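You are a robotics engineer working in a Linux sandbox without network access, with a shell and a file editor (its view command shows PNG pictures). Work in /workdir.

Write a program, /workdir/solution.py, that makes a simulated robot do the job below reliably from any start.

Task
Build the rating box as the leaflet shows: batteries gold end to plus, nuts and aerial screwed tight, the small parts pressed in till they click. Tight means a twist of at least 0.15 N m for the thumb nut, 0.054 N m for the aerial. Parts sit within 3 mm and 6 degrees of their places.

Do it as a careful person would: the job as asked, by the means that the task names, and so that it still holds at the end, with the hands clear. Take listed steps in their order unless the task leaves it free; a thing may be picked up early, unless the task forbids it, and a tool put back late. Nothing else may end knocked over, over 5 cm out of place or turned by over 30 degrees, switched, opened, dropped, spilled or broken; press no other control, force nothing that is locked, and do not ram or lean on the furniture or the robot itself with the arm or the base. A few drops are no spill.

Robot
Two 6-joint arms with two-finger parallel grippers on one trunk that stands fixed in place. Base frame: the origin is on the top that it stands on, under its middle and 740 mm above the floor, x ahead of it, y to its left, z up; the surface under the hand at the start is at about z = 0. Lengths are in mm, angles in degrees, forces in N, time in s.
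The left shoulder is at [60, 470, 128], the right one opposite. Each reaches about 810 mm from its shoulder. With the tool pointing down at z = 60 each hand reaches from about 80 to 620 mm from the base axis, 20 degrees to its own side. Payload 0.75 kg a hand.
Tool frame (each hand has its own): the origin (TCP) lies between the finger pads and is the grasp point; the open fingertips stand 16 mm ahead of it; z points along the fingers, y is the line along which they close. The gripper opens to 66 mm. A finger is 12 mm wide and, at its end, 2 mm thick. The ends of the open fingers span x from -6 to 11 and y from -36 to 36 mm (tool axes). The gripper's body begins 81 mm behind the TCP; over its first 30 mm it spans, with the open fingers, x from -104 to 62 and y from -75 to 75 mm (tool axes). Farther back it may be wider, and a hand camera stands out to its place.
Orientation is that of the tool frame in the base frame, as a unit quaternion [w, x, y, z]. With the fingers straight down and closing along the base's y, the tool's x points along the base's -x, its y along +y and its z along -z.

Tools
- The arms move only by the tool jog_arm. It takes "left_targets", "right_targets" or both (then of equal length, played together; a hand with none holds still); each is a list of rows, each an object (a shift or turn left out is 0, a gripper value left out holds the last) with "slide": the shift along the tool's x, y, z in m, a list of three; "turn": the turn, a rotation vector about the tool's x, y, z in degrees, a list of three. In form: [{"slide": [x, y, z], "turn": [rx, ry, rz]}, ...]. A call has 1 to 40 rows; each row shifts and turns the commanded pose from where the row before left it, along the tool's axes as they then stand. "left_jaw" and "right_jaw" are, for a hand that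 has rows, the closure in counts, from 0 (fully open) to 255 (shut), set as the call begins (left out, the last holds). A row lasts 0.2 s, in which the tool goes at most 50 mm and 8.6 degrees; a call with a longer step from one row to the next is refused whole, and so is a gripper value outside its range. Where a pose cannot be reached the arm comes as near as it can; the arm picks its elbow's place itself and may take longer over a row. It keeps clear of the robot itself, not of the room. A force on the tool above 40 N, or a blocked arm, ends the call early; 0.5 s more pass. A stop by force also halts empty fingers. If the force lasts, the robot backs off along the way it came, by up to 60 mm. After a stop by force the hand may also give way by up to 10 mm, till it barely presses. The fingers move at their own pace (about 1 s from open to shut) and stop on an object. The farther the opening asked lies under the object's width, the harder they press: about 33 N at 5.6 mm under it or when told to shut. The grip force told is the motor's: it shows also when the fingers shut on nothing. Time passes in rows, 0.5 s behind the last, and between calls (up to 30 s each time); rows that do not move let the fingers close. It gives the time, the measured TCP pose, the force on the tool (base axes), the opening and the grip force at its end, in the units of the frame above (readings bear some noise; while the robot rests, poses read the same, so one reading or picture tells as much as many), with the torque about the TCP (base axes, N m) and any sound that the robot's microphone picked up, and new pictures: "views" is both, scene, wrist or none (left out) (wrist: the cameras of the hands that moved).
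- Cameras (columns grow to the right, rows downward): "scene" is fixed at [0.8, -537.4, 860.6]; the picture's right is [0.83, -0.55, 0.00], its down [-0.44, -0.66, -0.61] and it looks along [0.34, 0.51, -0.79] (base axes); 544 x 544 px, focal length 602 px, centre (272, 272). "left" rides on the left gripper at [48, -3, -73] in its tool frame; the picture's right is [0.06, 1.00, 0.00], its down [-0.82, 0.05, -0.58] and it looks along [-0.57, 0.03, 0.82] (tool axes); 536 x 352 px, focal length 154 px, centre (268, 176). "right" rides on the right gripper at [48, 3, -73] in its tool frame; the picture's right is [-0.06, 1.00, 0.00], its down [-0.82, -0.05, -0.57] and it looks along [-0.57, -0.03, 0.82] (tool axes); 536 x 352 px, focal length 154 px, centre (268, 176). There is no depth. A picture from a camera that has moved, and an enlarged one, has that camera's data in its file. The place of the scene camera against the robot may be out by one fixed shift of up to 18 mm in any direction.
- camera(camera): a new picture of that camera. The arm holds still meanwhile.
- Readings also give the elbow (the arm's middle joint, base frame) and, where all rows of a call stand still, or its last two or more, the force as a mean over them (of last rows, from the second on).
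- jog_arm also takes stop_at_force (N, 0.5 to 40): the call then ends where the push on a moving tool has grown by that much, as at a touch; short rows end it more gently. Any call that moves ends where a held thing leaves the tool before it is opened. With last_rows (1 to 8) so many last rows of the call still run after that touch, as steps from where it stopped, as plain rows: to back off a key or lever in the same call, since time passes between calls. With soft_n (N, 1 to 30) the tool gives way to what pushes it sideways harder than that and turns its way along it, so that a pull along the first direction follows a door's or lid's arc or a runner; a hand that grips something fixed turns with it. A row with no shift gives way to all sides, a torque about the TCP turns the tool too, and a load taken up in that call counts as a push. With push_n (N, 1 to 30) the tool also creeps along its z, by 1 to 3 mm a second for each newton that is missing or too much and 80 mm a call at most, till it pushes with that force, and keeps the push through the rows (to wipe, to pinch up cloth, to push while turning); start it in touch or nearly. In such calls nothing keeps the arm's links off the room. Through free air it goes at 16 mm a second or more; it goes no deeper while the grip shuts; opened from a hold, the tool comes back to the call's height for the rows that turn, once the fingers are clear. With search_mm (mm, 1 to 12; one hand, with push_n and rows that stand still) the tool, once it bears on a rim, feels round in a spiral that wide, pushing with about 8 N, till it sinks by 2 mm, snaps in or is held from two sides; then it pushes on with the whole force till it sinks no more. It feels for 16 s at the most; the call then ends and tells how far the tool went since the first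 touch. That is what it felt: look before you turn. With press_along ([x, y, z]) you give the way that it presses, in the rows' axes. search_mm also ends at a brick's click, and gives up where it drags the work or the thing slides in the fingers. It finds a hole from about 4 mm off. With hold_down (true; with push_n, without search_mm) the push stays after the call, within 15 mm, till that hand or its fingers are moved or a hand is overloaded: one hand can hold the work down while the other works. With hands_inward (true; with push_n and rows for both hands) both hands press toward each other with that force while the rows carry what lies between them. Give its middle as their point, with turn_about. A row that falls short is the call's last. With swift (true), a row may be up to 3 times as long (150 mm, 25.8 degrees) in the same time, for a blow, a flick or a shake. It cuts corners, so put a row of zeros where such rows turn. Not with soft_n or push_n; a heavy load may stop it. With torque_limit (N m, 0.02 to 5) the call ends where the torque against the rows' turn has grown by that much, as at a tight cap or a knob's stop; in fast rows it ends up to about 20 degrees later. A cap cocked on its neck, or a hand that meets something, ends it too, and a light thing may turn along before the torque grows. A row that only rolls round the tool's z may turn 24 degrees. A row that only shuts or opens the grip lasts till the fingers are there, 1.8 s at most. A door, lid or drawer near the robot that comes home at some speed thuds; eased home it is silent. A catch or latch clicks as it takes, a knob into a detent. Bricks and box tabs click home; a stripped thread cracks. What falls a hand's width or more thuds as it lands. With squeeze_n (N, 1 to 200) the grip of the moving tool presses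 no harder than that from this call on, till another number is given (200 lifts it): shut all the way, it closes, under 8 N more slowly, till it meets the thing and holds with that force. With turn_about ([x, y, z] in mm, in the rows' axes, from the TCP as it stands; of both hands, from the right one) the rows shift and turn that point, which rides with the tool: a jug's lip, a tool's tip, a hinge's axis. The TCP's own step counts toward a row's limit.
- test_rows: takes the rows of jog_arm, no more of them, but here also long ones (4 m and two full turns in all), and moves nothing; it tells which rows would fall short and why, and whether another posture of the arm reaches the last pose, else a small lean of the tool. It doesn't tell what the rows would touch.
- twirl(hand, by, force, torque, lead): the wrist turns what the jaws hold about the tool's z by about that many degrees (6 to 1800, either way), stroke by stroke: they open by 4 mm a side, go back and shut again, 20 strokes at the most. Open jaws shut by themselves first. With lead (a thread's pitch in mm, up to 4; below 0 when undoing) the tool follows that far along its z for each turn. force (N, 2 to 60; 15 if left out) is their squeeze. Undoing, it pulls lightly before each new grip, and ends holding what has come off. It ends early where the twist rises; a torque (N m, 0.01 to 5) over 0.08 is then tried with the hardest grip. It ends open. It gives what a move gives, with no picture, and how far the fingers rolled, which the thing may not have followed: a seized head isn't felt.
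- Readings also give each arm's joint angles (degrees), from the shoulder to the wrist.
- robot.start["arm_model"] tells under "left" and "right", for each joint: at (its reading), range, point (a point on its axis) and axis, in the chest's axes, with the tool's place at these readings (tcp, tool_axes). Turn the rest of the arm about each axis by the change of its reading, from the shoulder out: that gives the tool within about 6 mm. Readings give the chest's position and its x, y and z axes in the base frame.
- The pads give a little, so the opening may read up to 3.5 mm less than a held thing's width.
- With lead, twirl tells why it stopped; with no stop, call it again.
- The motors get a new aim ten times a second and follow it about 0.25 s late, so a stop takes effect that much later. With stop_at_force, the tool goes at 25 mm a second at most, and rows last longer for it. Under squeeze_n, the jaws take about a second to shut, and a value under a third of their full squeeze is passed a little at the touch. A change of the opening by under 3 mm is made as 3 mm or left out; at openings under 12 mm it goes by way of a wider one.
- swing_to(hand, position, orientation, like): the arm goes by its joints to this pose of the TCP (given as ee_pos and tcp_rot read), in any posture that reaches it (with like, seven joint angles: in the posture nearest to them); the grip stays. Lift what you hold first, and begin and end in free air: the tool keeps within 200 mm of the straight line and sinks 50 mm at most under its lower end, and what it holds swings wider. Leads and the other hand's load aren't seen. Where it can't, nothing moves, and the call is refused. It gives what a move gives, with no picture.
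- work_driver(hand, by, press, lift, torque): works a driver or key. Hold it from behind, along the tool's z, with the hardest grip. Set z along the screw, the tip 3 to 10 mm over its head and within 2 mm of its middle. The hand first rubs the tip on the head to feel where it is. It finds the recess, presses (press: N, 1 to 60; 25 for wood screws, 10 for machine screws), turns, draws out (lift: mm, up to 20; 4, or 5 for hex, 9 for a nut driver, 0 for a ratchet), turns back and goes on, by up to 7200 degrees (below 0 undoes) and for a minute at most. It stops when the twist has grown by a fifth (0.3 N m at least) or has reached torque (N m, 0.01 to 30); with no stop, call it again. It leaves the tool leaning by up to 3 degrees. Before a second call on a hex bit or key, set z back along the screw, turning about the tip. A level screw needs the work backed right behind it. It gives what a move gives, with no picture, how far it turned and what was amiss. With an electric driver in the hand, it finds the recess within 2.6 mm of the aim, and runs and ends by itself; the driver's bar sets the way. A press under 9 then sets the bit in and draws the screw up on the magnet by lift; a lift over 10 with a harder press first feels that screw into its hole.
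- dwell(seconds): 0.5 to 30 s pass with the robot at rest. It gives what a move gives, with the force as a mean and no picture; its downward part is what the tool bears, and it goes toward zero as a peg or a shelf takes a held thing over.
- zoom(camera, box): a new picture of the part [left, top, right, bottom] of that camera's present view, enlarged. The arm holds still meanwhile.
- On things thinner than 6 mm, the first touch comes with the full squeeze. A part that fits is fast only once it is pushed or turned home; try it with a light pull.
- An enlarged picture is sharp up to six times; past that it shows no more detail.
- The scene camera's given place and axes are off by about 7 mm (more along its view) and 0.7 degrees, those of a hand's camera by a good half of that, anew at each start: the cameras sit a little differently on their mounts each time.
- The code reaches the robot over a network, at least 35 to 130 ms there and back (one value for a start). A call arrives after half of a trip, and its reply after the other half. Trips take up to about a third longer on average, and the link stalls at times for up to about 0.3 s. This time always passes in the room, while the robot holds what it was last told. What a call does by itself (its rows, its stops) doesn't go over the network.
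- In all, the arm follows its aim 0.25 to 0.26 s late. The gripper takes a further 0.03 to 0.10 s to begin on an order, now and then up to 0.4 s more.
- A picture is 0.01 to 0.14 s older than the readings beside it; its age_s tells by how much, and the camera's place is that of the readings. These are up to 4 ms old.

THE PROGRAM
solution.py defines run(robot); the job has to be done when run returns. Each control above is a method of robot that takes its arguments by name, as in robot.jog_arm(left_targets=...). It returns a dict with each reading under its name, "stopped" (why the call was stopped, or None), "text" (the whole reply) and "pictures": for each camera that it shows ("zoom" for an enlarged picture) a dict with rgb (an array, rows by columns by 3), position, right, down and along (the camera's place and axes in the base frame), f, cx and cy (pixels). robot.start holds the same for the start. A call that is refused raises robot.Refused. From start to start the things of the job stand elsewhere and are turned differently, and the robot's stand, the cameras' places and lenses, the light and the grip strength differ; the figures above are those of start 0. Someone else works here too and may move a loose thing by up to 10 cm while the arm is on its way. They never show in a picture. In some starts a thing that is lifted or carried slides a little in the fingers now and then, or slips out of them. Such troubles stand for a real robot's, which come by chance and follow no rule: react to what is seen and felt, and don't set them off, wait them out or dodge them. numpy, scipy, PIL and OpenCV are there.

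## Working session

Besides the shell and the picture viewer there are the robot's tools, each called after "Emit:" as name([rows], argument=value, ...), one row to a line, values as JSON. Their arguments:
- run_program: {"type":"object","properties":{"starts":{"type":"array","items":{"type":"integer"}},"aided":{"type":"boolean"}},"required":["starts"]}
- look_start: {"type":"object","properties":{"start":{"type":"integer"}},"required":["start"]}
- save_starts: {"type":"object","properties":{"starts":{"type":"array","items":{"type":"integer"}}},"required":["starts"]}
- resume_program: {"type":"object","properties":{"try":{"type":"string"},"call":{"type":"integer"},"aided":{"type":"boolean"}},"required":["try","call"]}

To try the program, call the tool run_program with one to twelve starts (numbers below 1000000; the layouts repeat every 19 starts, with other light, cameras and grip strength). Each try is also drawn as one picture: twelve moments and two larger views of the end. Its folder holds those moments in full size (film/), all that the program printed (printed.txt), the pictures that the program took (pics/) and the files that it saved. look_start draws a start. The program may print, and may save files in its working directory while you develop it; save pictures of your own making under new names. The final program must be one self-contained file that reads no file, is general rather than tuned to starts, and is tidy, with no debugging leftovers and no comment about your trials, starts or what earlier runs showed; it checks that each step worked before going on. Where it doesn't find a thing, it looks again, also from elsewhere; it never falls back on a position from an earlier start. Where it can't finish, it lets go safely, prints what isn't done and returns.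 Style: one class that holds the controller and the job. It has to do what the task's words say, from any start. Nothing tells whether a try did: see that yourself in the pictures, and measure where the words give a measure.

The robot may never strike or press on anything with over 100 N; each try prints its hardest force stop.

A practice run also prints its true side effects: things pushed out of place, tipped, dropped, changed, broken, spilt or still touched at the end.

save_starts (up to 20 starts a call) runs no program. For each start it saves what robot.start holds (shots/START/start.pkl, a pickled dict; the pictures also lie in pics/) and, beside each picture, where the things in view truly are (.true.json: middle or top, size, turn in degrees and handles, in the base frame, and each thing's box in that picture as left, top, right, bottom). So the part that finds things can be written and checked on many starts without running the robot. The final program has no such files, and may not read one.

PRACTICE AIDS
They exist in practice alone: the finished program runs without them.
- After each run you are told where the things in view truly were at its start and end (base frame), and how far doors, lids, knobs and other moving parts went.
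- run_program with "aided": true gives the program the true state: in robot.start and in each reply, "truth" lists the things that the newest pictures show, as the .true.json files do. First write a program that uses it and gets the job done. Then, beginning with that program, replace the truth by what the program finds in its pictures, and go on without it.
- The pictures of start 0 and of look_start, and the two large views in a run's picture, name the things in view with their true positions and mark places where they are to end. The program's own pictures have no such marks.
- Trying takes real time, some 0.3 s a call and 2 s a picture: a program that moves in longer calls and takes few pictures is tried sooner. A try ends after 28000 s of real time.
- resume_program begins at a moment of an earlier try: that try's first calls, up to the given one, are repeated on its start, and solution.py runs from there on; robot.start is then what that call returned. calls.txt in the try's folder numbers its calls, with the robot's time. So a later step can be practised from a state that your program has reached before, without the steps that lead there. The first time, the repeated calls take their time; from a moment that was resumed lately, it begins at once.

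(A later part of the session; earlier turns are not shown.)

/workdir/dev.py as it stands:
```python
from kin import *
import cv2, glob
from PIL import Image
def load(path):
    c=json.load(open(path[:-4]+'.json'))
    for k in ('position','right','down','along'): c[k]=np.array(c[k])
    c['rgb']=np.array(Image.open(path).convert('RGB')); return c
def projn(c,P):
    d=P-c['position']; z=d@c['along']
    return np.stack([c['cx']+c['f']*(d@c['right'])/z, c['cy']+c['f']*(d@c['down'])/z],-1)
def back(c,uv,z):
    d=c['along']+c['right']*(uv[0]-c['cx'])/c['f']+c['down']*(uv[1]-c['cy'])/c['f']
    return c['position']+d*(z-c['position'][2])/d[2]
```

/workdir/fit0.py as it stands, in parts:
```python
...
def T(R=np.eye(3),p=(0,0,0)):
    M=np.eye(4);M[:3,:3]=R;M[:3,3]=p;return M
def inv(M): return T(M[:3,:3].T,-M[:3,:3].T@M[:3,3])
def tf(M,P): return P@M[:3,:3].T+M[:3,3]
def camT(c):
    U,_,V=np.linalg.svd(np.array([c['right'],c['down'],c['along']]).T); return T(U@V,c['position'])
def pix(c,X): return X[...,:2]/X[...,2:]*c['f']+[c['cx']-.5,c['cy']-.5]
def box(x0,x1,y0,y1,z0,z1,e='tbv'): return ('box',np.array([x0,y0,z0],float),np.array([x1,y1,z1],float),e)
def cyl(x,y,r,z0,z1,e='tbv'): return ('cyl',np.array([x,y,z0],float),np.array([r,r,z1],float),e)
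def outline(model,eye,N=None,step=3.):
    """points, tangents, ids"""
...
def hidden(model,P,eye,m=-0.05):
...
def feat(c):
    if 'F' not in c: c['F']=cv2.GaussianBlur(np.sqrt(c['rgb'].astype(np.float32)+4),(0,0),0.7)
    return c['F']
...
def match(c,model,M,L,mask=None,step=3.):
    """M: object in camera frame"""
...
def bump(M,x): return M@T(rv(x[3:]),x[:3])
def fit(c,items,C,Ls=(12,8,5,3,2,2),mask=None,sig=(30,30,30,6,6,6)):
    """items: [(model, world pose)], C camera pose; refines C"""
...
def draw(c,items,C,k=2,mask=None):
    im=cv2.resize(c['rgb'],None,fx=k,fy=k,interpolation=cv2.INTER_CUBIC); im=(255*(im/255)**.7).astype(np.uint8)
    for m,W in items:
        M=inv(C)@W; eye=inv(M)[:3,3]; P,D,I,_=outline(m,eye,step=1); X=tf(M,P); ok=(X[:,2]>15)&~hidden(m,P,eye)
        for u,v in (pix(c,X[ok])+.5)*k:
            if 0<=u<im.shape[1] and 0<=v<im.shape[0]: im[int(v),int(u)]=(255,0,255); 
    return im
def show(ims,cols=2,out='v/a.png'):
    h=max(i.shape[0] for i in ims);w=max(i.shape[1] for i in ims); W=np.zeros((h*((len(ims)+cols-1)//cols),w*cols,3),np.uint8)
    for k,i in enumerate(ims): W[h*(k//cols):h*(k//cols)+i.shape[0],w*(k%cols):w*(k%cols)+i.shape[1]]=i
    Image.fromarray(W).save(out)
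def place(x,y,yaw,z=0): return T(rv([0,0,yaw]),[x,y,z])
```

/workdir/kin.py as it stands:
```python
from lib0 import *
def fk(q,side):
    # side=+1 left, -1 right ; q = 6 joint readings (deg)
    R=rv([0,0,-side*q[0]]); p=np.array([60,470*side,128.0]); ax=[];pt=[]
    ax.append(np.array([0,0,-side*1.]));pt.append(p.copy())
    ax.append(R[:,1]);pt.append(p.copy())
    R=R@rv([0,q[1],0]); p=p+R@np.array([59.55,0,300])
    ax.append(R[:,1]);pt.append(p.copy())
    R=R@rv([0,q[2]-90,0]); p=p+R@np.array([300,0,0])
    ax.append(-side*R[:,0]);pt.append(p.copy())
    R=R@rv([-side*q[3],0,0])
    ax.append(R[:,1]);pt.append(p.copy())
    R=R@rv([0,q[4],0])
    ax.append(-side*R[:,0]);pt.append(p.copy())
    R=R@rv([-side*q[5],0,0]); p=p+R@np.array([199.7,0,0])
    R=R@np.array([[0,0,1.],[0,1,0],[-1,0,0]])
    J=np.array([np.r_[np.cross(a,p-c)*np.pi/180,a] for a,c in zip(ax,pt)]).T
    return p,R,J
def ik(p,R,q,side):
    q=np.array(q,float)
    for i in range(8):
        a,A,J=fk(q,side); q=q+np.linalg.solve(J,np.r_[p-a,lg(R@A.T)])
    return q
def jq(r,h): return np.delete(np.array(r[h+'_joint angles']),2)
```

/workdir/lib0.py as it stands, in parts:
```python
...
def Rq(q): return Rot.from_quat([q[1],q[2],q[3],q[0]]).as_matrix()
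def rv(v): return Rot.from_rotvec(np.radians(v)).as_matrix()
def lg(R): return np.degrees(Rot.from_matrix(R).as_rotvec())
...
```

View /workdir/v/a.png

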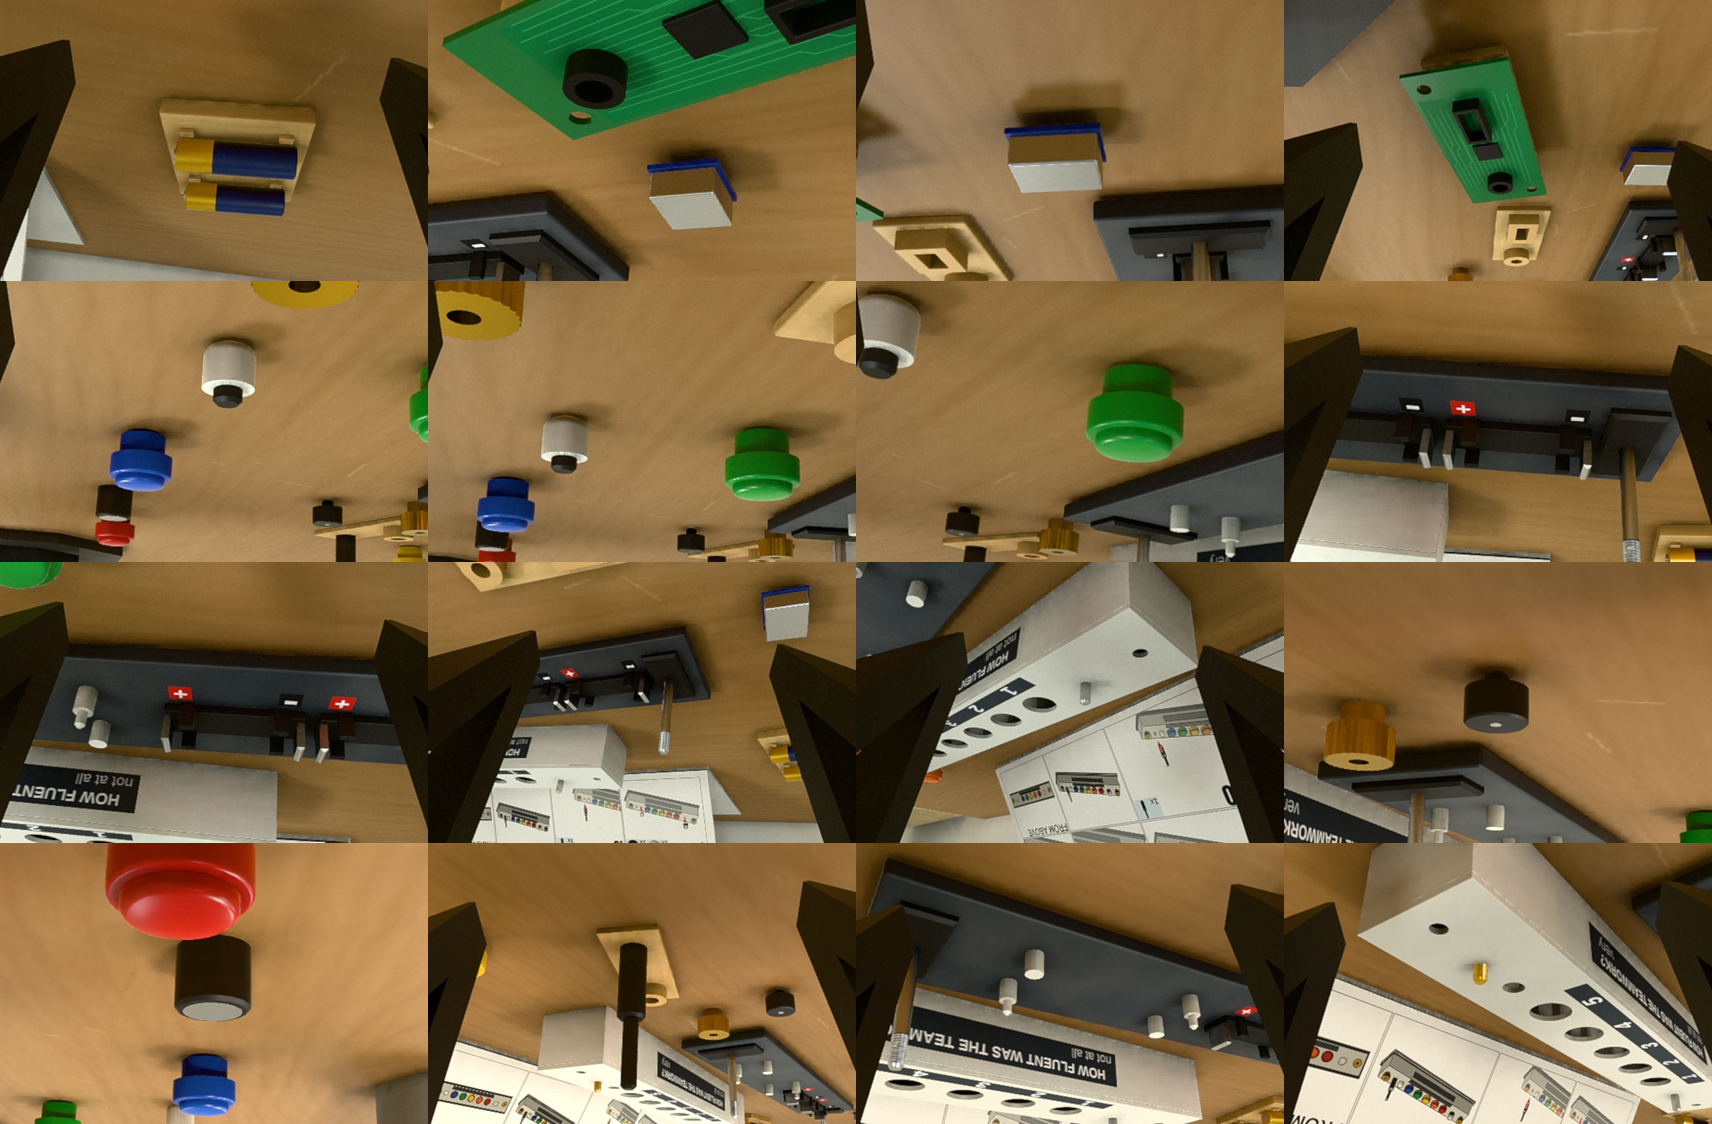

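```bash
cd /workdir; cat > geo0.py <<'EOF'
from fit0 import *
G=dict(cz=8,cl=172,cw=36,bx0=142,bx1=163,by=24,bz=12,sx=152,sr=3,sz=65,px0=16,px1=104,py=14,pr=4,pz=18,nr=2.2,nz=25,
 m1=-136,p1=-81,m2=-72,p2=-17,tw=6,tt=1.5,tz=26,q1=-87,q2=-23,qy=-16.5,qs=4.5,fz=10,fy=10,
 hl=167,hw=28,hz=45,hr=3.6,b0=-74.5,db=35,br=10.4,hy=4,lx=98,lr=4.8,ax=122,ar=2.5,az=53,kx=-114,kr=3,kz=55,la0=-92,la1=83,ly0=-24.5,ly1=-13,
 u_sr=10,u_z1=10,u_r=13.5,u_z2=19,u_cr=11,u_z3=23,
 n_sr=7,n_z1=7,n_r=10.8,n_z2=18,n_h=3.2,
 z_sr=4.5,z_z1=6,z_r=9,z_z2=15,z_d=1.5,
 k_r=10.5,k_z=17,k_d=8.3,k_z2=18,
 l_r=8,l_z0=1,l_z1=14,l_sr=4.5,l_z2=20,
 r_x=13,r_y=11,r_z0=6,r_z1=8,r_cx=12,r_cy=9.5,r_z2=16,
 o_x=52,o_y=21,o_t=2,o_hr=2.8,o_s0=-31,o_s1=-7,o_sy=5.5,o_sz=8,o_c=6,o_cs=5.5,o_cz=4,o_r=30,o_ro=6.5,o_ri=4.5,o_wi=2)
def models(g):
    globals().update(g)
    ch=[box(-cl,cl,-cw,cw,0,cz),box(bx0,bx1,-by,by,cz,bz,'t'),box(-bx1,-bx0,-by,by,cz,bz,'t'),cyl(sx,0,sr,bz,sz,'tv'),cyl(-sx,0,sr,bz,sz,'tv')]
    ch+=[cyl(x,y,pr,cz,pz) for x in(px0,px1) for y in(-py,py)]+[cyl(px0,-py,nr,pz,nz,'v'),cyl(px1,py,nr,pz,nz,'v')]
    ch+=[box(x-tt,x+tt,-tw,tw,fz,tz,'t') for x in(m1,p1,m2,p2)]+[box(x-qs,x+qs,qy-qs,qy+qs,cz,cz,'t') for x in(q1,q2)]
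    hd=[box(-hl,hl,-hw,hw,0,hz)]+[cyl(b0+db*i,hy,br,hz,hz,'t') for i in range(5)]+[cyl(s*sx,0,hr,hz,hz,'t') for s in(-1,1)]
    hd+=[cyl(lx,hy,lr,hz,hz,'t'),cyl(ax,hy,ar,hz,az,'v'),cyl(kx,hy,kr,hz,kz,'tv'),box(la0,la1,ly0,ly1,hz,hz,'t')]
    bu=[cyl(0,0,u_sr,0,u_z1,'bv'),cyl(0,0,u_r,u_z1,u_z2),cyl(0,0,u_cr,u_z2,u_z3,'tv')]
    nu=[cyl(0,0,n_sr,0,n_z1,'bv'),cyl(0,0,n_r,n_z1,n_z2),cyl(0,0,n_h,n_z2,n_z2,'t')]
    zz=[cyl(0,0,z_sr,0,z_z1,'bv'),cyl(0,0,z_r,z_z1,z_z2),cyl(0,0,z_d,z_z2,z_z2,'t')]
    kn=[cyl(0,0,k_r,0,k_z),cyl(0,0,k_d,k_z2,k_z2,'t')]
    le=[cyl(0,0,l_r,l_z0,l_z1),cyl(0,0,l_sr,l_z1,l_z2,'tv')]
    ra=[box(-r_x,r_x,-r_y,r_y,r_z0,r_z1),box(-r_cx,r_cx,-r_cy,r_cy,r_z1,r_z2)]
    bo=[box(-o_x,o_x,-o_y,o_y,0,o_t),cyl(-44,-14,o_hr,o_t,o_t,'t'),cyl(44,14,o_hr,o_t,o_t,'t'),box(o_s0,o_s1,-o_sy,o_sy,o_t,o_sz),box(o_s0+o_wi,o_s1-o_wi,-o_sy+o_wi,o_sy-o_wi,o_sz,o_sz,'t'),box(o_c-o_cs,o_c+o_cs,-o_cs,o_cs,o_t,o_cz,'t'),cyl(o_r,0,o_ro,o_t,o_sz),cyl(o_r,0,o_ri,o_sz,o_sz,'t')]
    return dict(ch=ch,hd=hd,bu=bu,nu=nu,zz=zz,kn=kn,le=le,ra=ra,bo=bo)
S3=[('ch',315,88,-88,0),('hd',408,-7,-92,0),('bo',178,341,-75,18),('ra',266,311,0,0),('zz',258,-146,0,0),('nu',310,-130,0,0),('nu',160,122,0,0),('bu',140,-239,0,0),('bu',473,-240,0,0),('bu',385,-293,0,0),('bu',220,68,0,0),('bu',135,-46,0,0),('kn',133,-169,0,0),('le',149,61,0,0)]
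def fmask(c):
    g=cv2.GaussianBlur(c['rgb'].astype(np.float32),(0,0),1)
    return None
def coarse(c,items,C,mask,R=30):
    g=feat(c); gx=cv2.Sobel(g,cv2.CV_32F,1,0)/8;gy=cv2.Sobel(g,cv2.CV_32F,0,1)/8
    best=(-1,)
    maps=[cv2.GaussianBlur(np.minimum(np.linalg.norm(gx*np.cos(a)+gy*np.sin(a),axis=2),1.5)*~mask,(0,0),1.5) for a in np.arange(8)*np.pi/8]
    maps=np.array([np.pad(m,R) for m in maps])
    for roll in range(-6,7,2):
        C2=bump(C,np.array([0,0,0,0,0,roll])); U=[];K=[]
        for m,W in items:
            M=inv(C2)@W;eye=inv(M)[:3,3];P,D,I,_=outline(m,eye);X=tf(M,P);ok=(X[:,2]>15)&~hidden(m,P,eye)
            uv=pix(c,X[ok]);t=pix(c,tf(M,P[ok]+.01*D[ok]))-uv; k=np.round((np.arctan2(t[:,1],t[:,0])+np.pi/2)/(np.pi/8)).astype(int)%8
            o=(uv[:,0]>100)&(uv[:,0]<436)&(uv[:,1]>0)&(uv[:,1]<350);U.append(uv[o].astype(int));K.append(k[o])
        U=np.vstack(U);K=np.concatenate(K);S=np.zeros((2*R+1,2*R+1))
        for (u,v),k in zip(U,K): S+=maps[k,v:v+2*R+1,u:u+2*R+1]
        j=np.unravel_index(S.argmax(),S.shape)
        if S.max()/max(len(U),1)>best[0]: best=(S.max()/max(len(U),1),roll,j[1]-R,j[0]-R)
    _,roll,du,dv=best
    return bump(bump(C,np.array([0,0,0,0,0,roll])),np.array([0,0,0,np.degrees(dv/c['f']),-np.degrees(du/c['f']),0])*.85)
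EOF
cat > t1.py <<'EOF'
from geo0 import *
P=pickle.load(open('runs/007_start3/P.pkl','rb'))+pickle.load(open('runs/008_start3/P.pkl','rb'))
masks={}
for h in('left','right'):
    A=np.array([p[3]['rgb'].max(2) for p in P if p[0]==h and p[1]=='full']); A=np.sort(A,0)[-2]
    m=(A<75); m[:140]=0; m[200:,:150]=1; m[200:,390:]=1; m[170:,:90]=1;m[170:,450:]=1
    masks[h]=cv2.dilate(m.astype(np.uint8),np.ones((5,5)))>0
Ms=models(G); out=[];ims=[]
for i in range(0,len(P),2):
    h,_,r,c=P[i]; C=camT(c)
    S=[s if not(i>=40 and s[1]==160) else ('nu',115,173,0,0) for s in S3]
    items=[(Ms[n],place(x,y,a,z)) for n,x,y,a,z in S]
    C1=coarse(c,items,C,masks[h]); C2,q,n=fit(c,items,C1,(6,5,4,3,2,2),masks[h])
    H=T(Rq(r[h+'_tcp_rot']),r[h+'_ee_pos']); Ht=C2@inv(C)@H
    print(i,h[0],jq(r,h).round(0),'q %.2f %d'%(q,n),'base',lg(Ht[:3,:3]@H[:3,:3].T).round(1),'tool',lg(H[:3,:3].T@Ht[:3,:3]).round(1),(Ht-H)[:3,3].round(1))
    out.append(C2); ims.append(draw(c,items,C2,1))
pickle.dump((out,masks),open('c1.pkl','wb'))
show(ims[::3][:9],3)
EOF
python3 t1.py
```

```text
0 l [20. 17. 97.  0. 65. 20.] q 0.00 0 base [ 5.2 -8.7 10.7] tool [ -5.3  -8.7 -10.6] [ 8.3 16.1  9.1]
2 l [ 20.  17.  97.  -0.  65. -60.] q 0.55 985 base [-5.9  4.4  1.8] tool [ 5.3 -5.1 -1.8] [-2.6  4.6 -6.4]
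4 l [ 37.  -7. 134.  -0.  53.  18.] q 0.52 430 base [-4.6 -1.3  0.1] tool [ 3.9 -2.8 -0.1] [-2.6 -5.7 -1.9]
6 l [ 47. -26. 147.  -0.  60.  37.] q 0.51 737 base [-5.2  0.4  1.7] tool [ 5.2 -0.5 -1.7] [-5.2 -9.   3.2]
8 l [ 48. -27. 147.  -0.  59. -32.] q 0.50 2285 base [-5.8  0.1 -0.4] tool [ 1.  -5.7  0.4] [-0.1 -4.7 -1.5]
10 l [77. 20. 98.  0. 63. 17.] q 0.69 1133 base [-4.   1.6  0.5] tool [ 3.4 -2.7 -0.5] [-11.2  -5.1   5.6]
12 l [ 74.  10. 112.  -0.  58.  14.] q 0.64 1334 base [-3.9  1.7  0.6] tool [ 3.4 -2.6 -0.6] [-11.3  -4.8   7.1]
14 l [68. 22. 94. -0. 64.  8.] q 0.59 1224 base [-4.3  1.   0.6] tool [ 3.  -3.3 -0.6] [-9.4 -7.1  3.2]
16 l [ 48.   7. 110.  -0.  64.  48.] q 0.71 738 base [-2.9 -1.4  0.7] tool [ 2.9 -1.4 -0.7] [-7.8 -8.8  5.3]
18 l [ 50.  10. 103.  -0.  67. -20.] q 0.64 1590 base [-4.1 -0.1  0.2] tool [ 1.3 -3.9 -0.2] [-6.4 -3.5  5.4]
20 r [ 58.  13. 108.   0.  59.  18.] q 0.63 1143 base [ 1.2 -2.3  4.1] tool [ 0.6 -2.5 -4.1] [-4.1  4.6  1.2]
22 r [ 76.   2. 124.   0.  55.  36.] q 0.68 1573 base [ 1.4 -1.9  4.3] tool [ 0.2 -2.4 -4.3] [-5.4  5.6 -0.6]
24 r [ 43.  -3. 118.  -0.  65.  23.] q 0.69 516 base [ 1.  -2.7  3.8] tool [-0.1 -2.9 -3.8] [-4.9  3.7  1.9]
26 r [61. 35. 63. -0. 82. 31.] q 0.66 1126 base [ 1.3 -2.   4.2] tool [-0.1 -2.5 -4.2] [-4.7  4.8  1. ]
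28 r [45. 28. 75. -0. 77. 15.] q 0.72 693 base [ 0.5 -0.7  4.4] tool [-0.1 -0.9 -4.3] [-0.3  3.8  0. ]
30 l [ 45.  -5. 137. -42.  37.  87.] q 0.22 217 base [  0.4 -11.3  -1.6] tool [  2.1 -11.3   0.6] [ 4.6 -4.6 16.9]
32 l [ 91. -50. 165. -40.  58.  90.] q 0.23 1811 base [-8.4 -7.2  2.6] tool [ 2.7 -9.8 -5.2] [7.2 1.8 8.7]
34 l [  -9.   -6.  139.   32.   62. -129.] q 0.64 2339 base [ 0.1 -1.8  1.5] tool [-2.2  0.5 -0.4] [ 3.2 10.6  3.1]
36 l [ -32.  -37.  151.   25.   84. -130.] q 0.65 2451 base [ 0.6 -1.   1.4] tool [-1.6  0.6 -0.7] [ 1.7 13.6  8.1]
38 l [ 74. -17. 152.  22.  10. -27.] q 0.65 1292 base [-2.8  0.4  1.2] tool [-0.  -2.7 -1.5] [-4.3 -0.   9.6]
40 l [ 64. -22. 160.  47.  12. -60.] q 0.63 1715 base [-1.8 -1.1  2.1] tool [-1.9 -2.  -1.3] [-2.1  0.9  5.7]
42 l [ 77.  -9. 146. -48.  13.  61.] q 0.56 1350 base [-3.8  2.9 -1.5] tool [ 4.5 -1.8 -1.3] [-7.4 -2.8  1.7]
44 l [ 74.  -2. 130. -32.  50.  95.] q 0.48 831 base [-2.7  2.2 -0.8] tool [ 2.8  2.3 -0.5] [-3.  -3.3 -1.3]
46 l [ 77.   8. 117. -31.  53.  95.] q 0.35 1068 base [-5.6 -3.7 -1.5] tool [ 5.7 -3.8 -1. ] [ 2.  -2.7  0. ]
48 l [ 68. -29. 147. -25.  48.  63.] q 0.48 1139 base [-3.   5.3 -0.7] tool [ 4.5  4.  -1.3] [-6.1 -6.8 -0.4]
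50 l [ 44.   2. 117.   4.  36. -10.] q 0.68 1089 base [-3.6 -1.7  0.4] tool [ 0.8 -3.9 -0.8] [-6.7 -0.1  8.1]
52 r [ 43. -17. 156.  59.  17. -80.] q 0.62 2083 base [-1.9 -4.9  2.7] tool [ 2.7  0.  -5.2] [ 1.  -3.2  2.4]
54 r [ 47. -32. 165.  51.  30. -84.] q 0.63 1347 base [-1.  -5.7  2.7] tool [ 3.2  0.9 -5.5] [ 0.4 -8.9  6.8]
56 r [  6. -40. 157.  33.  49. -73.] q 0.51 1896 base [-3.2  2.4 12.2] tool [ -6.5   4.  -10.3] [0.9 1.9 6.2]
58 r [ 77.  10. 110. -26.  45.  63.] q 0.78 1141 base [-0.5 -1.2  4.4] tool [-0.9 -0.8 -4.4] [-7.7  5.7  0.4]
60 r [ 42.  -3. 123.   6.  35. -13.] q 0.72 1222 base [ 0.3 -3.9  3.6] tool [ 1.  -2.7 -4.4] [-3.6  1.   3.7]
```

View /workdir/v/a.png

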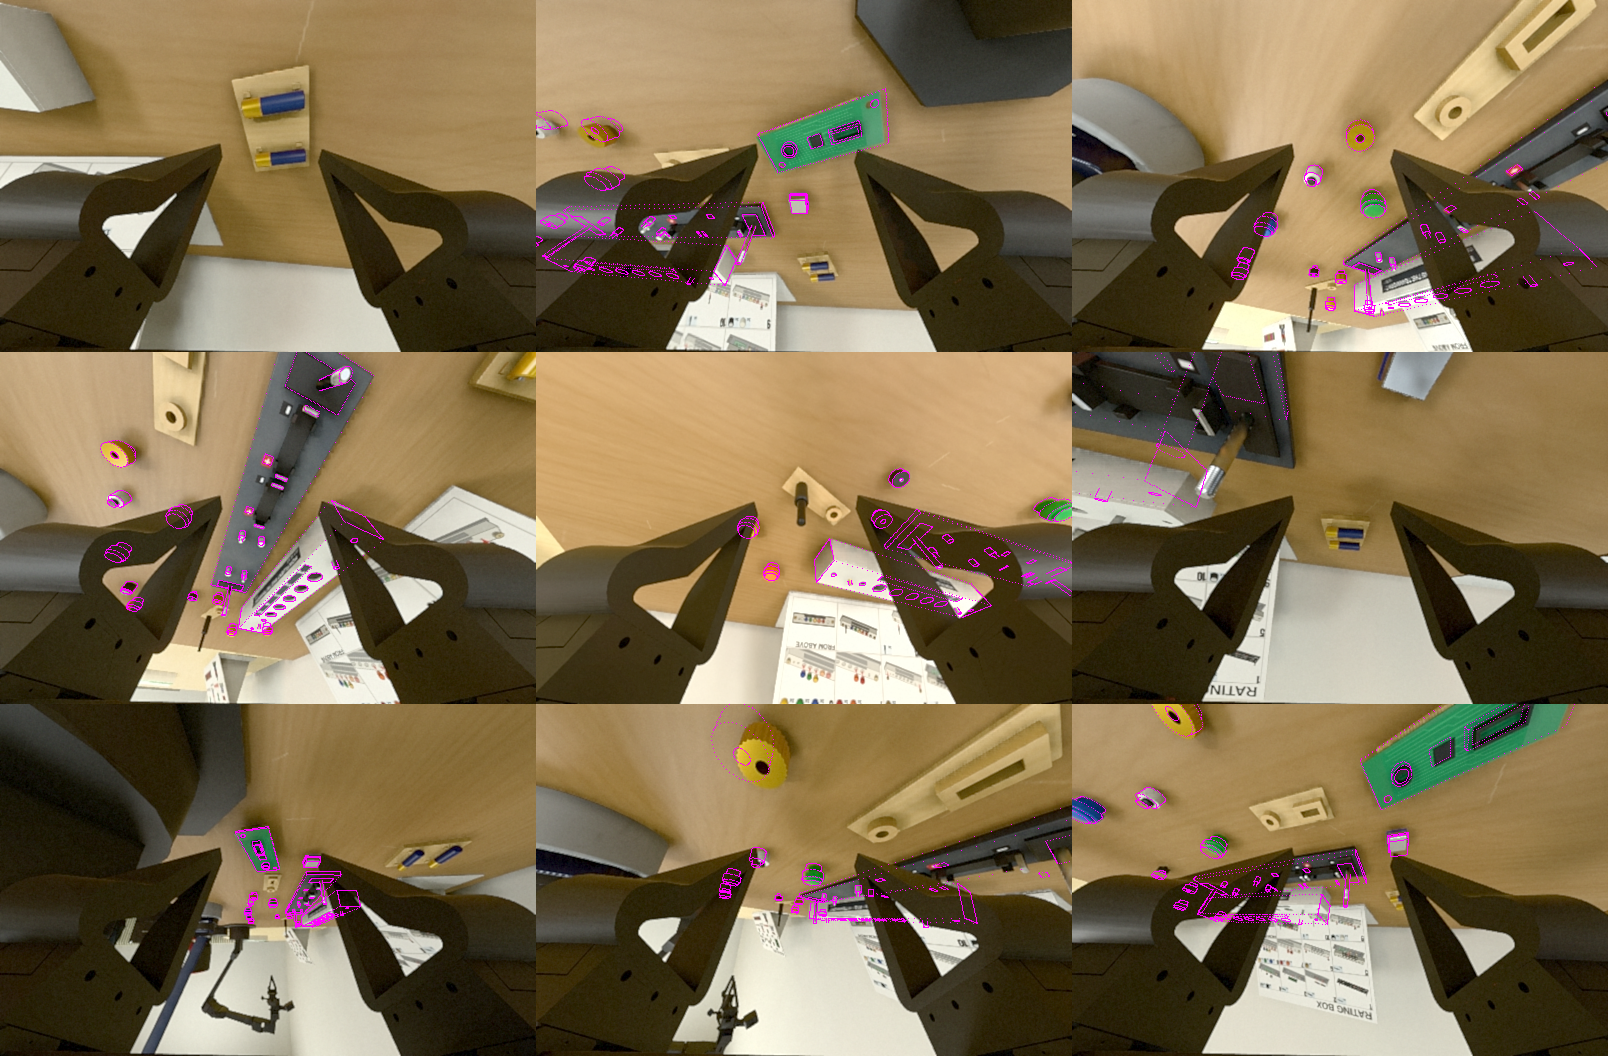

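```bash
cd /workdir; cat >> kin.py <<'EOF'
def ikq(r,h):
    sd=1 if h=='left' else -1
    return ik(np.array(r[h+'_ee_pos']),Rq(r[h+'_tcp_rot']),jq(r,h),sd)
def grav(q,side):
    """rough gravity torques (N m) about each joint"""
    p,R,J=fk(q,side); 
    A=rv([0,0,-side*q[0]]);sh=np.array([60,470*side,128.]);A=A@rv([0,q[1],0]);el=sh+A@np.array([59.55,0,300]);A=A@rv([0,q[2]-90,0]);wr=el+A@np.array([300,0,0])
    pts=[sh,sh,el,el,wr,wr]
    ms=[(0.8,(sh*.3+el*.7),1),(0.75,(el*.45+wr*.55),2),(0.9,p+R@np.array([-15,0,-105]),5)]
    t=np.zeros(6)
    for m,c,last in ms:
        for j in range(last+1): t[j]+=np.cross((c-pts[j])/1000,[0,0,-9.81*m])@J[3:,j]
    return t
EOF
cat > t2.py <<'EOF'
from geo0 import *
from scipy.optimize import least_squares
P=pickle.load(open('runs/007_start3/P.pkl','rb'))+pickle.load(open('runs/008_start3/P.pkl','rb'))
out,masks=pickle.load(open('c1.pkl','rb'))
def pred(x,i):
    h,_,r,c=P[i]; sd=1 if h=='left' else -1; q=Q[i]; H=T(Rq(r[h+'_tcp_rot']),r[h+'_ee_pos']); 
    p,R,_=fk(q+x[:6]+x[12:18]*TQ[i],sd); p0,R0_,_=fk(q,sd)
    return bump(T(R,p+x[18:21])@inv(T(R0_,p0))@camT(c),x[6:12])
Q={i:ikq(P[i][2],P[i][0]) for i in range(0,len(P),2)};TQ={i:grav(Q[i],1 if P[i][0]=='left' else -1) for i in Q}
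sig=np.r_[1,1,1,3,3,3,3,3,3,.5,.5,.5,.01,.3,.3,2,2,2,2,2,2]
X={}
for h in('left','right'):
    ids=[i for i in Q if P[i][0]==h and i not in(0,30,32,46,56,2)]
    def res(x,raw=False):
        o=[]
        for i in ids:
            C=pred(x,i);D=out[i//2]; o.append(np.r_[(D-C)[:3,3]/1.5,lg(D[:3,:3]@C[:3,:3].T)/.4])
        return np.array(o) if raw else np.r_[np.ravel(o),x/sig]
    s=least_squares(res,np.zeros(len(sig)),loss='soft_l1');X[h]=s.x;print(h,s.x)
    print(np.c_[ids,res(s.x,True)*[1.5,1.5,1.5,.4,.4,.4]].round(1))
pickle.dump({i:pred(X[P[i][0]],i) for i in Q},open('c2.pkl','wb'))
EOF
python3 t2.py
```

```text
left [-0.16  0.26 -0.16  1.92 -2.84 -0.29 -2.93 -2.11 -0.57 -0.08 -0.91 -0.27 -0.   -0.06  0.01  1.02 -0.25 -0.01 -4.68  7.7   3.4 ]
[[ 4.  -0.8  1.9 -5.8 -0.7 -0.  -0.7]
 [ 6.  -0.4 -0.5  0.6 -1.1  1.2  1. ]
 [ 8.   6.4  1.1 -6.8 -2.4 -0.1 -0.9]
 [10.   0.2 -0.1  0.4  0.  -0.1  0. ]
 [12.  -0.2  0.1  3.   0.1  0.3 -0. ]
 [14.   0.  -1.9 -2.2 -0.1 -0.1  0.2]
 [16.  -5.6 -2.5  0.3  1.5 -0.5  0.2]
 [18.  -0.4  0.5  0.7 -0.2 -0.2 -0.1]
 [34.   0.2  0.1  1.8 -0.1  0.1  0.1]
 [36.  -0.6  2.1  7.2  0.2  1.   0.5]
 [38.  -1.1 -0.3  2.1  0.2  0.4 -0.1]
 [40.  -3.2 -3.2 -0.1 -0.1 -0.2  0.2]
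 [42.   8.3 -0.3 -4.1 -0.8  0.3 -0.7]
 [44.   8.5  2.9 -1.2  1.1  0.5 -0.3]
 [48.   8.1 -0.4  1.8  1.   3.9 -0.1]
 [50.  -4.6  2.4 -0.8  0.1 -0.7  0.1]]
right [ 0.19 -0.29 -0.18 -0.87 -2.46 -3.6   2.08 -1.46 -1.93 -0.08 -0.3  -0.39  0.    0.03  0.13  2.16  0.28 -0.   -5.11 -0.85  1.33]
[[20.  -1.2  0.5 -0.4  0.  -0.2 -0.2]
 [22.  -0.9  0.5 -2.5 -0.3 -0.4 -0.1]
 [24.  -3.5 -0.1 -0.   0.5 -0.3 -0.4]
 [26.  -1.  -0.9  0.5  0.3 -0.1  0.2]
 [28.   4.   0.2  0.7 -0.1  1.6  0.2]
 [52.   2.1  2.2  1.8 -0.1  0.   0.2]
 [54.  -0.4 -3.4  8.  -0.5 -0.4  0. ]
 [58.   2.3 -0.  -1.1 -0.7 -0.  -0. ]
 [60.  -0.7 -0.6 -0.5  0.9  0.  -0.1]]
```

```bash
cd /workdir; cat > ba.py <<'EOF'
from geo0 import *
import sys
P=pickle.load(open('runs/007_start3/P.pkl','rb'))+pickle.load(open('runs/008_start3/P.pkl','rb'))
out,masks=pickle.load(open('c1.pkl','rb')); C2=pickle.load(open('c2.pkl','rb'))
def zmask(i):
    c=P[i][3];c0=P[i-i%2][3];k=c['f']/c0['f'];m=masks[P[i][0]].astype(np.uint8)
    return cv2.warpAffine(m,np.array([[k,0,c['cx']-k*c0['cx']],[0,k,c['cy']-k*c0['cy']]]),(536,352),flags=cv2.INTER_NEAREST)>0
MK=[zmask(i) for i in range(len(P))]
S=S3+[('nu',115,173,0,0)]
def objs(i): return [k for k in range(len(S)) if not((i>=40 and k==6) or (i<40 and k==14))]
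Ms=models(G);Cs={}
for i in range(0,len(P),2):
    items=[(Ms[S[k][0]],place(*S[k][1:])) for k in objs(i)]
    best=(0,)
    for C0 in (C2[i],out[i//2],coarse(P[i][3],items,C2[i],MK[i],10)):
        C,q,n=fit(P[i][3],items,C0,(6,4,3,2,2),MK[i],sig=(8,8,8,2,2,2)); 
        if q>best[0]: best=(q,C,n)
    if best[0]>.5 and best[2]>300: Cs[i]=best[1]
print(list(Cs))
keys=list(G);g=dict(G);O=np.array([s[1:4] for s in S],float);O0=O.copy()
uses={}
for k in keys:
    M2=models({**g,k:g[k]+1}); uses[k]=[n for n in Ms if any(np.any(a[1]!=b[1]) or np.any(a[2]!=b[2]) for a,b in zip(Ms[n],M2[n]))]
for it,L in enumerate((3,3,2.5,2,2,2,1.5,1.5,1.5)):
    Ms=models(g);Md={k:models({**g,k:g[k]+.01}) for k in keys}
    ci={i:6*j for j,i in enumerate(Cs)};o0=6*len(Cs);d0=o0+3*len(S);N=d0+len(keys);H=np.zeros((N,N));bb=np.zeros(N);allr=[]
    for i in Cs:
      for j in(i,i+1):
        c=P[j][3];LL=L if j==i else L*2.5
        if j>i and it<2: continue
        for k in objs(i):
            n=S[k][0];W=place(*O[k],S[k][4]);m=match(c,Ms[n],inv(Cs[i])@W,LL,MK[j],step=2)
            if not m or len(m['w'])<5: continue
            f=lambda C,W,Pt:((pix(c,tf(inv(C)@W,Pt))-m['uv'])*m['n']).sum(1)
            r=f(Cs[i],W,m['P']);cols=[];J=[]
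            for e in range(6): cols.append(ci[i]+e);J.append((f(bump(Cs[i],np.eye(6)[e]*1e-3),W,m['P'])-r)/1e-3)
            for e in range(3): cols.append(o0+3*k+e);J.append((f(Cs[i],place(*(O[k]+np.eye(3)[e]*1e-3),S[k][4]),m['P'])-r)/1e-3)
            for e,key in enumerate(keys):
                if n in uses[key]: cols.append(d0+e);J.append((f(Cs[i],W,outline(Md[key][n],m['eye'],m['Ns'])[0][m['idx']])-r)/.01)
            J=np.array(J).T;sc=max(.4,LL/4);w=m['w']/(1+(r/sc)**2)**1.5/sc**2
            if n in('bu','nu','zz','kn','le'): J[:,8]=0
            H[np.ix_(cols,cols)]+=J.T@(w[:,None]*J);bb[cols]+=J.T@(w*r);allr.append(r)
    pr=np.r_[np.tile([.01,.01,.01,.1,.1,.1],len(Cs)),np.full(3*len(S),200.),np.full(len(keys),2.)]
    pr[d0+keys.index('cl')]=1e4
    bb[o0:d0]+=200*(O-O0).ravel(); x=-np.linalg.solve(H+np.diag(pr),bb)
    for i in Cs: Cs[i]=bump(Cs[i],x[ci[i]:ci[i]+6])
    O+=x[o0:d0].reshape(-1,3)
    for e,k in enumerate(keys): g[k]+=x[d0+e]
    print(it,np.median(np.abs(np.concatenate(allr))))
print({k:round(float(v),1) for k,v in g.items()});print((O-O0).round(1).tolist())
pickle.dump((Cs,g,O),open('ba.pkl','wb'))
Ms=models(g)
ims=[draw(P[i+1][3],[(Ms[S[k][0]],place(*O[k],S[k][4])) for k in objs(i)],Cs[i],1) for i in (8,16,34,38,42,44,50,52,58) if i in Cs]
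show(ims,3)
EOF
time python3 ba.py
```

```text
[2, 4, 6, 8, 10, 12, 14, 16, 18, 20, 22, 24, 26, 28, 32, 34, 36, 38, 40, 42, 44, 46, 48, 50, 52, 54, 56, 58, 60]
0 0.6622893137367849
1 0.5743191092032474
2 0.6198658793450214
3 0.5569951159629096
4 0.5310896810002801
5 0.5134303762937198
6 0.4915669038603506
7 0.48487847897616937
8 0.48030833881509694
{'cz': 7.8, 'cl': 171.9, 'cw': 35.7, 'bx0': 141.3, 'bx1': 163.9, 'by': 24.6, 'bz': 11.0, 'sx': 152.2, 'sr': 2.9, 'sz': 63.2, 'px0': 16.3, 'px1': 104.1, 'py': 14.0, 'pr': 4.1, 'pz': 18.4, 'nr': 3.7, 'nz': 25.0, 'm1': -135.4, 'p1': -80.7, 'm2': -71.4, 'p2': -16.6, 'tw': 6.4, 'tt': 1.8, 'tz': 23.6, 'q1': -86.9, 'q2': -22.8, 'qy': -15.5, 'qs': 3.7, 'fz': 10.0, 'fy': 10.0, 'hl': 167.3, 'hw': 28.3, 'hz': 42.2, 'hr': 3.0, 'b0': -73.8, 'db': 35.1, 'br': 9.1, 'hy': 4.0, 'lx': 98.3, 'lr': 4.2, 'ax': 122.1, 'ar': 2.5, 'az': 53.0, 'kx': -113.1, 'kr': 2.8, 'kz': 52.9, 'la0': -91.0, 'la1': 83.3, 'ly0': -24.0, 'ly1': -13.4, 'u_sr': 9.1, 'u_z1': 9.6, 'u_r': 13.1, 'u_z2': 17.8, 'u_cr': 10.5, 'u_z3': 22.1, 'n_sr': 7.4, 'n_z1': 6.0, 'n_r': 10.8, 'n_z2': 16.6, 'n_h': 2.8, 'z_sr': 3.0, 'z_z1': 4.0, 'z_r': 8.7, 'z_z2': 13.4, 'z_d': 1.7, 'k_r': 10.3, 'k_z': 16.3, 'k_d': 8.1, 'k_z2': 17.2, 'l_r': 8.1, 'l_z0': 2.6, 'l_z1': 13.4, 'l_sr': 4.2, 'l_z2': 17.0, 'r_x': 12.7, 'r_y': 10.7, 'r_z0': 3.8, 'r_z1': 6.9, 'r_cx': 12.3, 'r_cy': 10.0, 'r_z2': 14.6, 'o_x': 51.5, 'o_y': 20.9, 'o_t': 1.3, 'o_hr': 2.5, 'o_s0': -31.7, 'o_s1': -7.0, 'o_sy': 5.4, 'o_sz': 7.3, 'o_c': 2.3, 'o_cs': 5.9, 'o_cz': 2.6, 'o_r': 28.1, 'o_ro': 6.2, 'o_ri': 3.8, 'o_wi': 1.9}
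[[-0.3, -0.1, 0.4], [-0.3, -0.1, -0.2], [0.0, 0.1, 0.1], [0.2, 0.1, -0.0], [0.2, -0.1, 0.0], [0.3, 0.2, 0.0], [-0.0, -0.0, 0.0], [-0.2, 0.1, 0.0], [0.0, -0.2, 0.0], [0.1, 0.1, 0.0], [0.0, -0.1, 0.0], [0.1, -0.2, 0.0], [0.0, -0.0, 0.0], [-0.1, -0.0, 0.0], [-0.1, 0.3, 0.0]]
real	0m49.278s
user	1m3.433s
sys	0m0.518s
```

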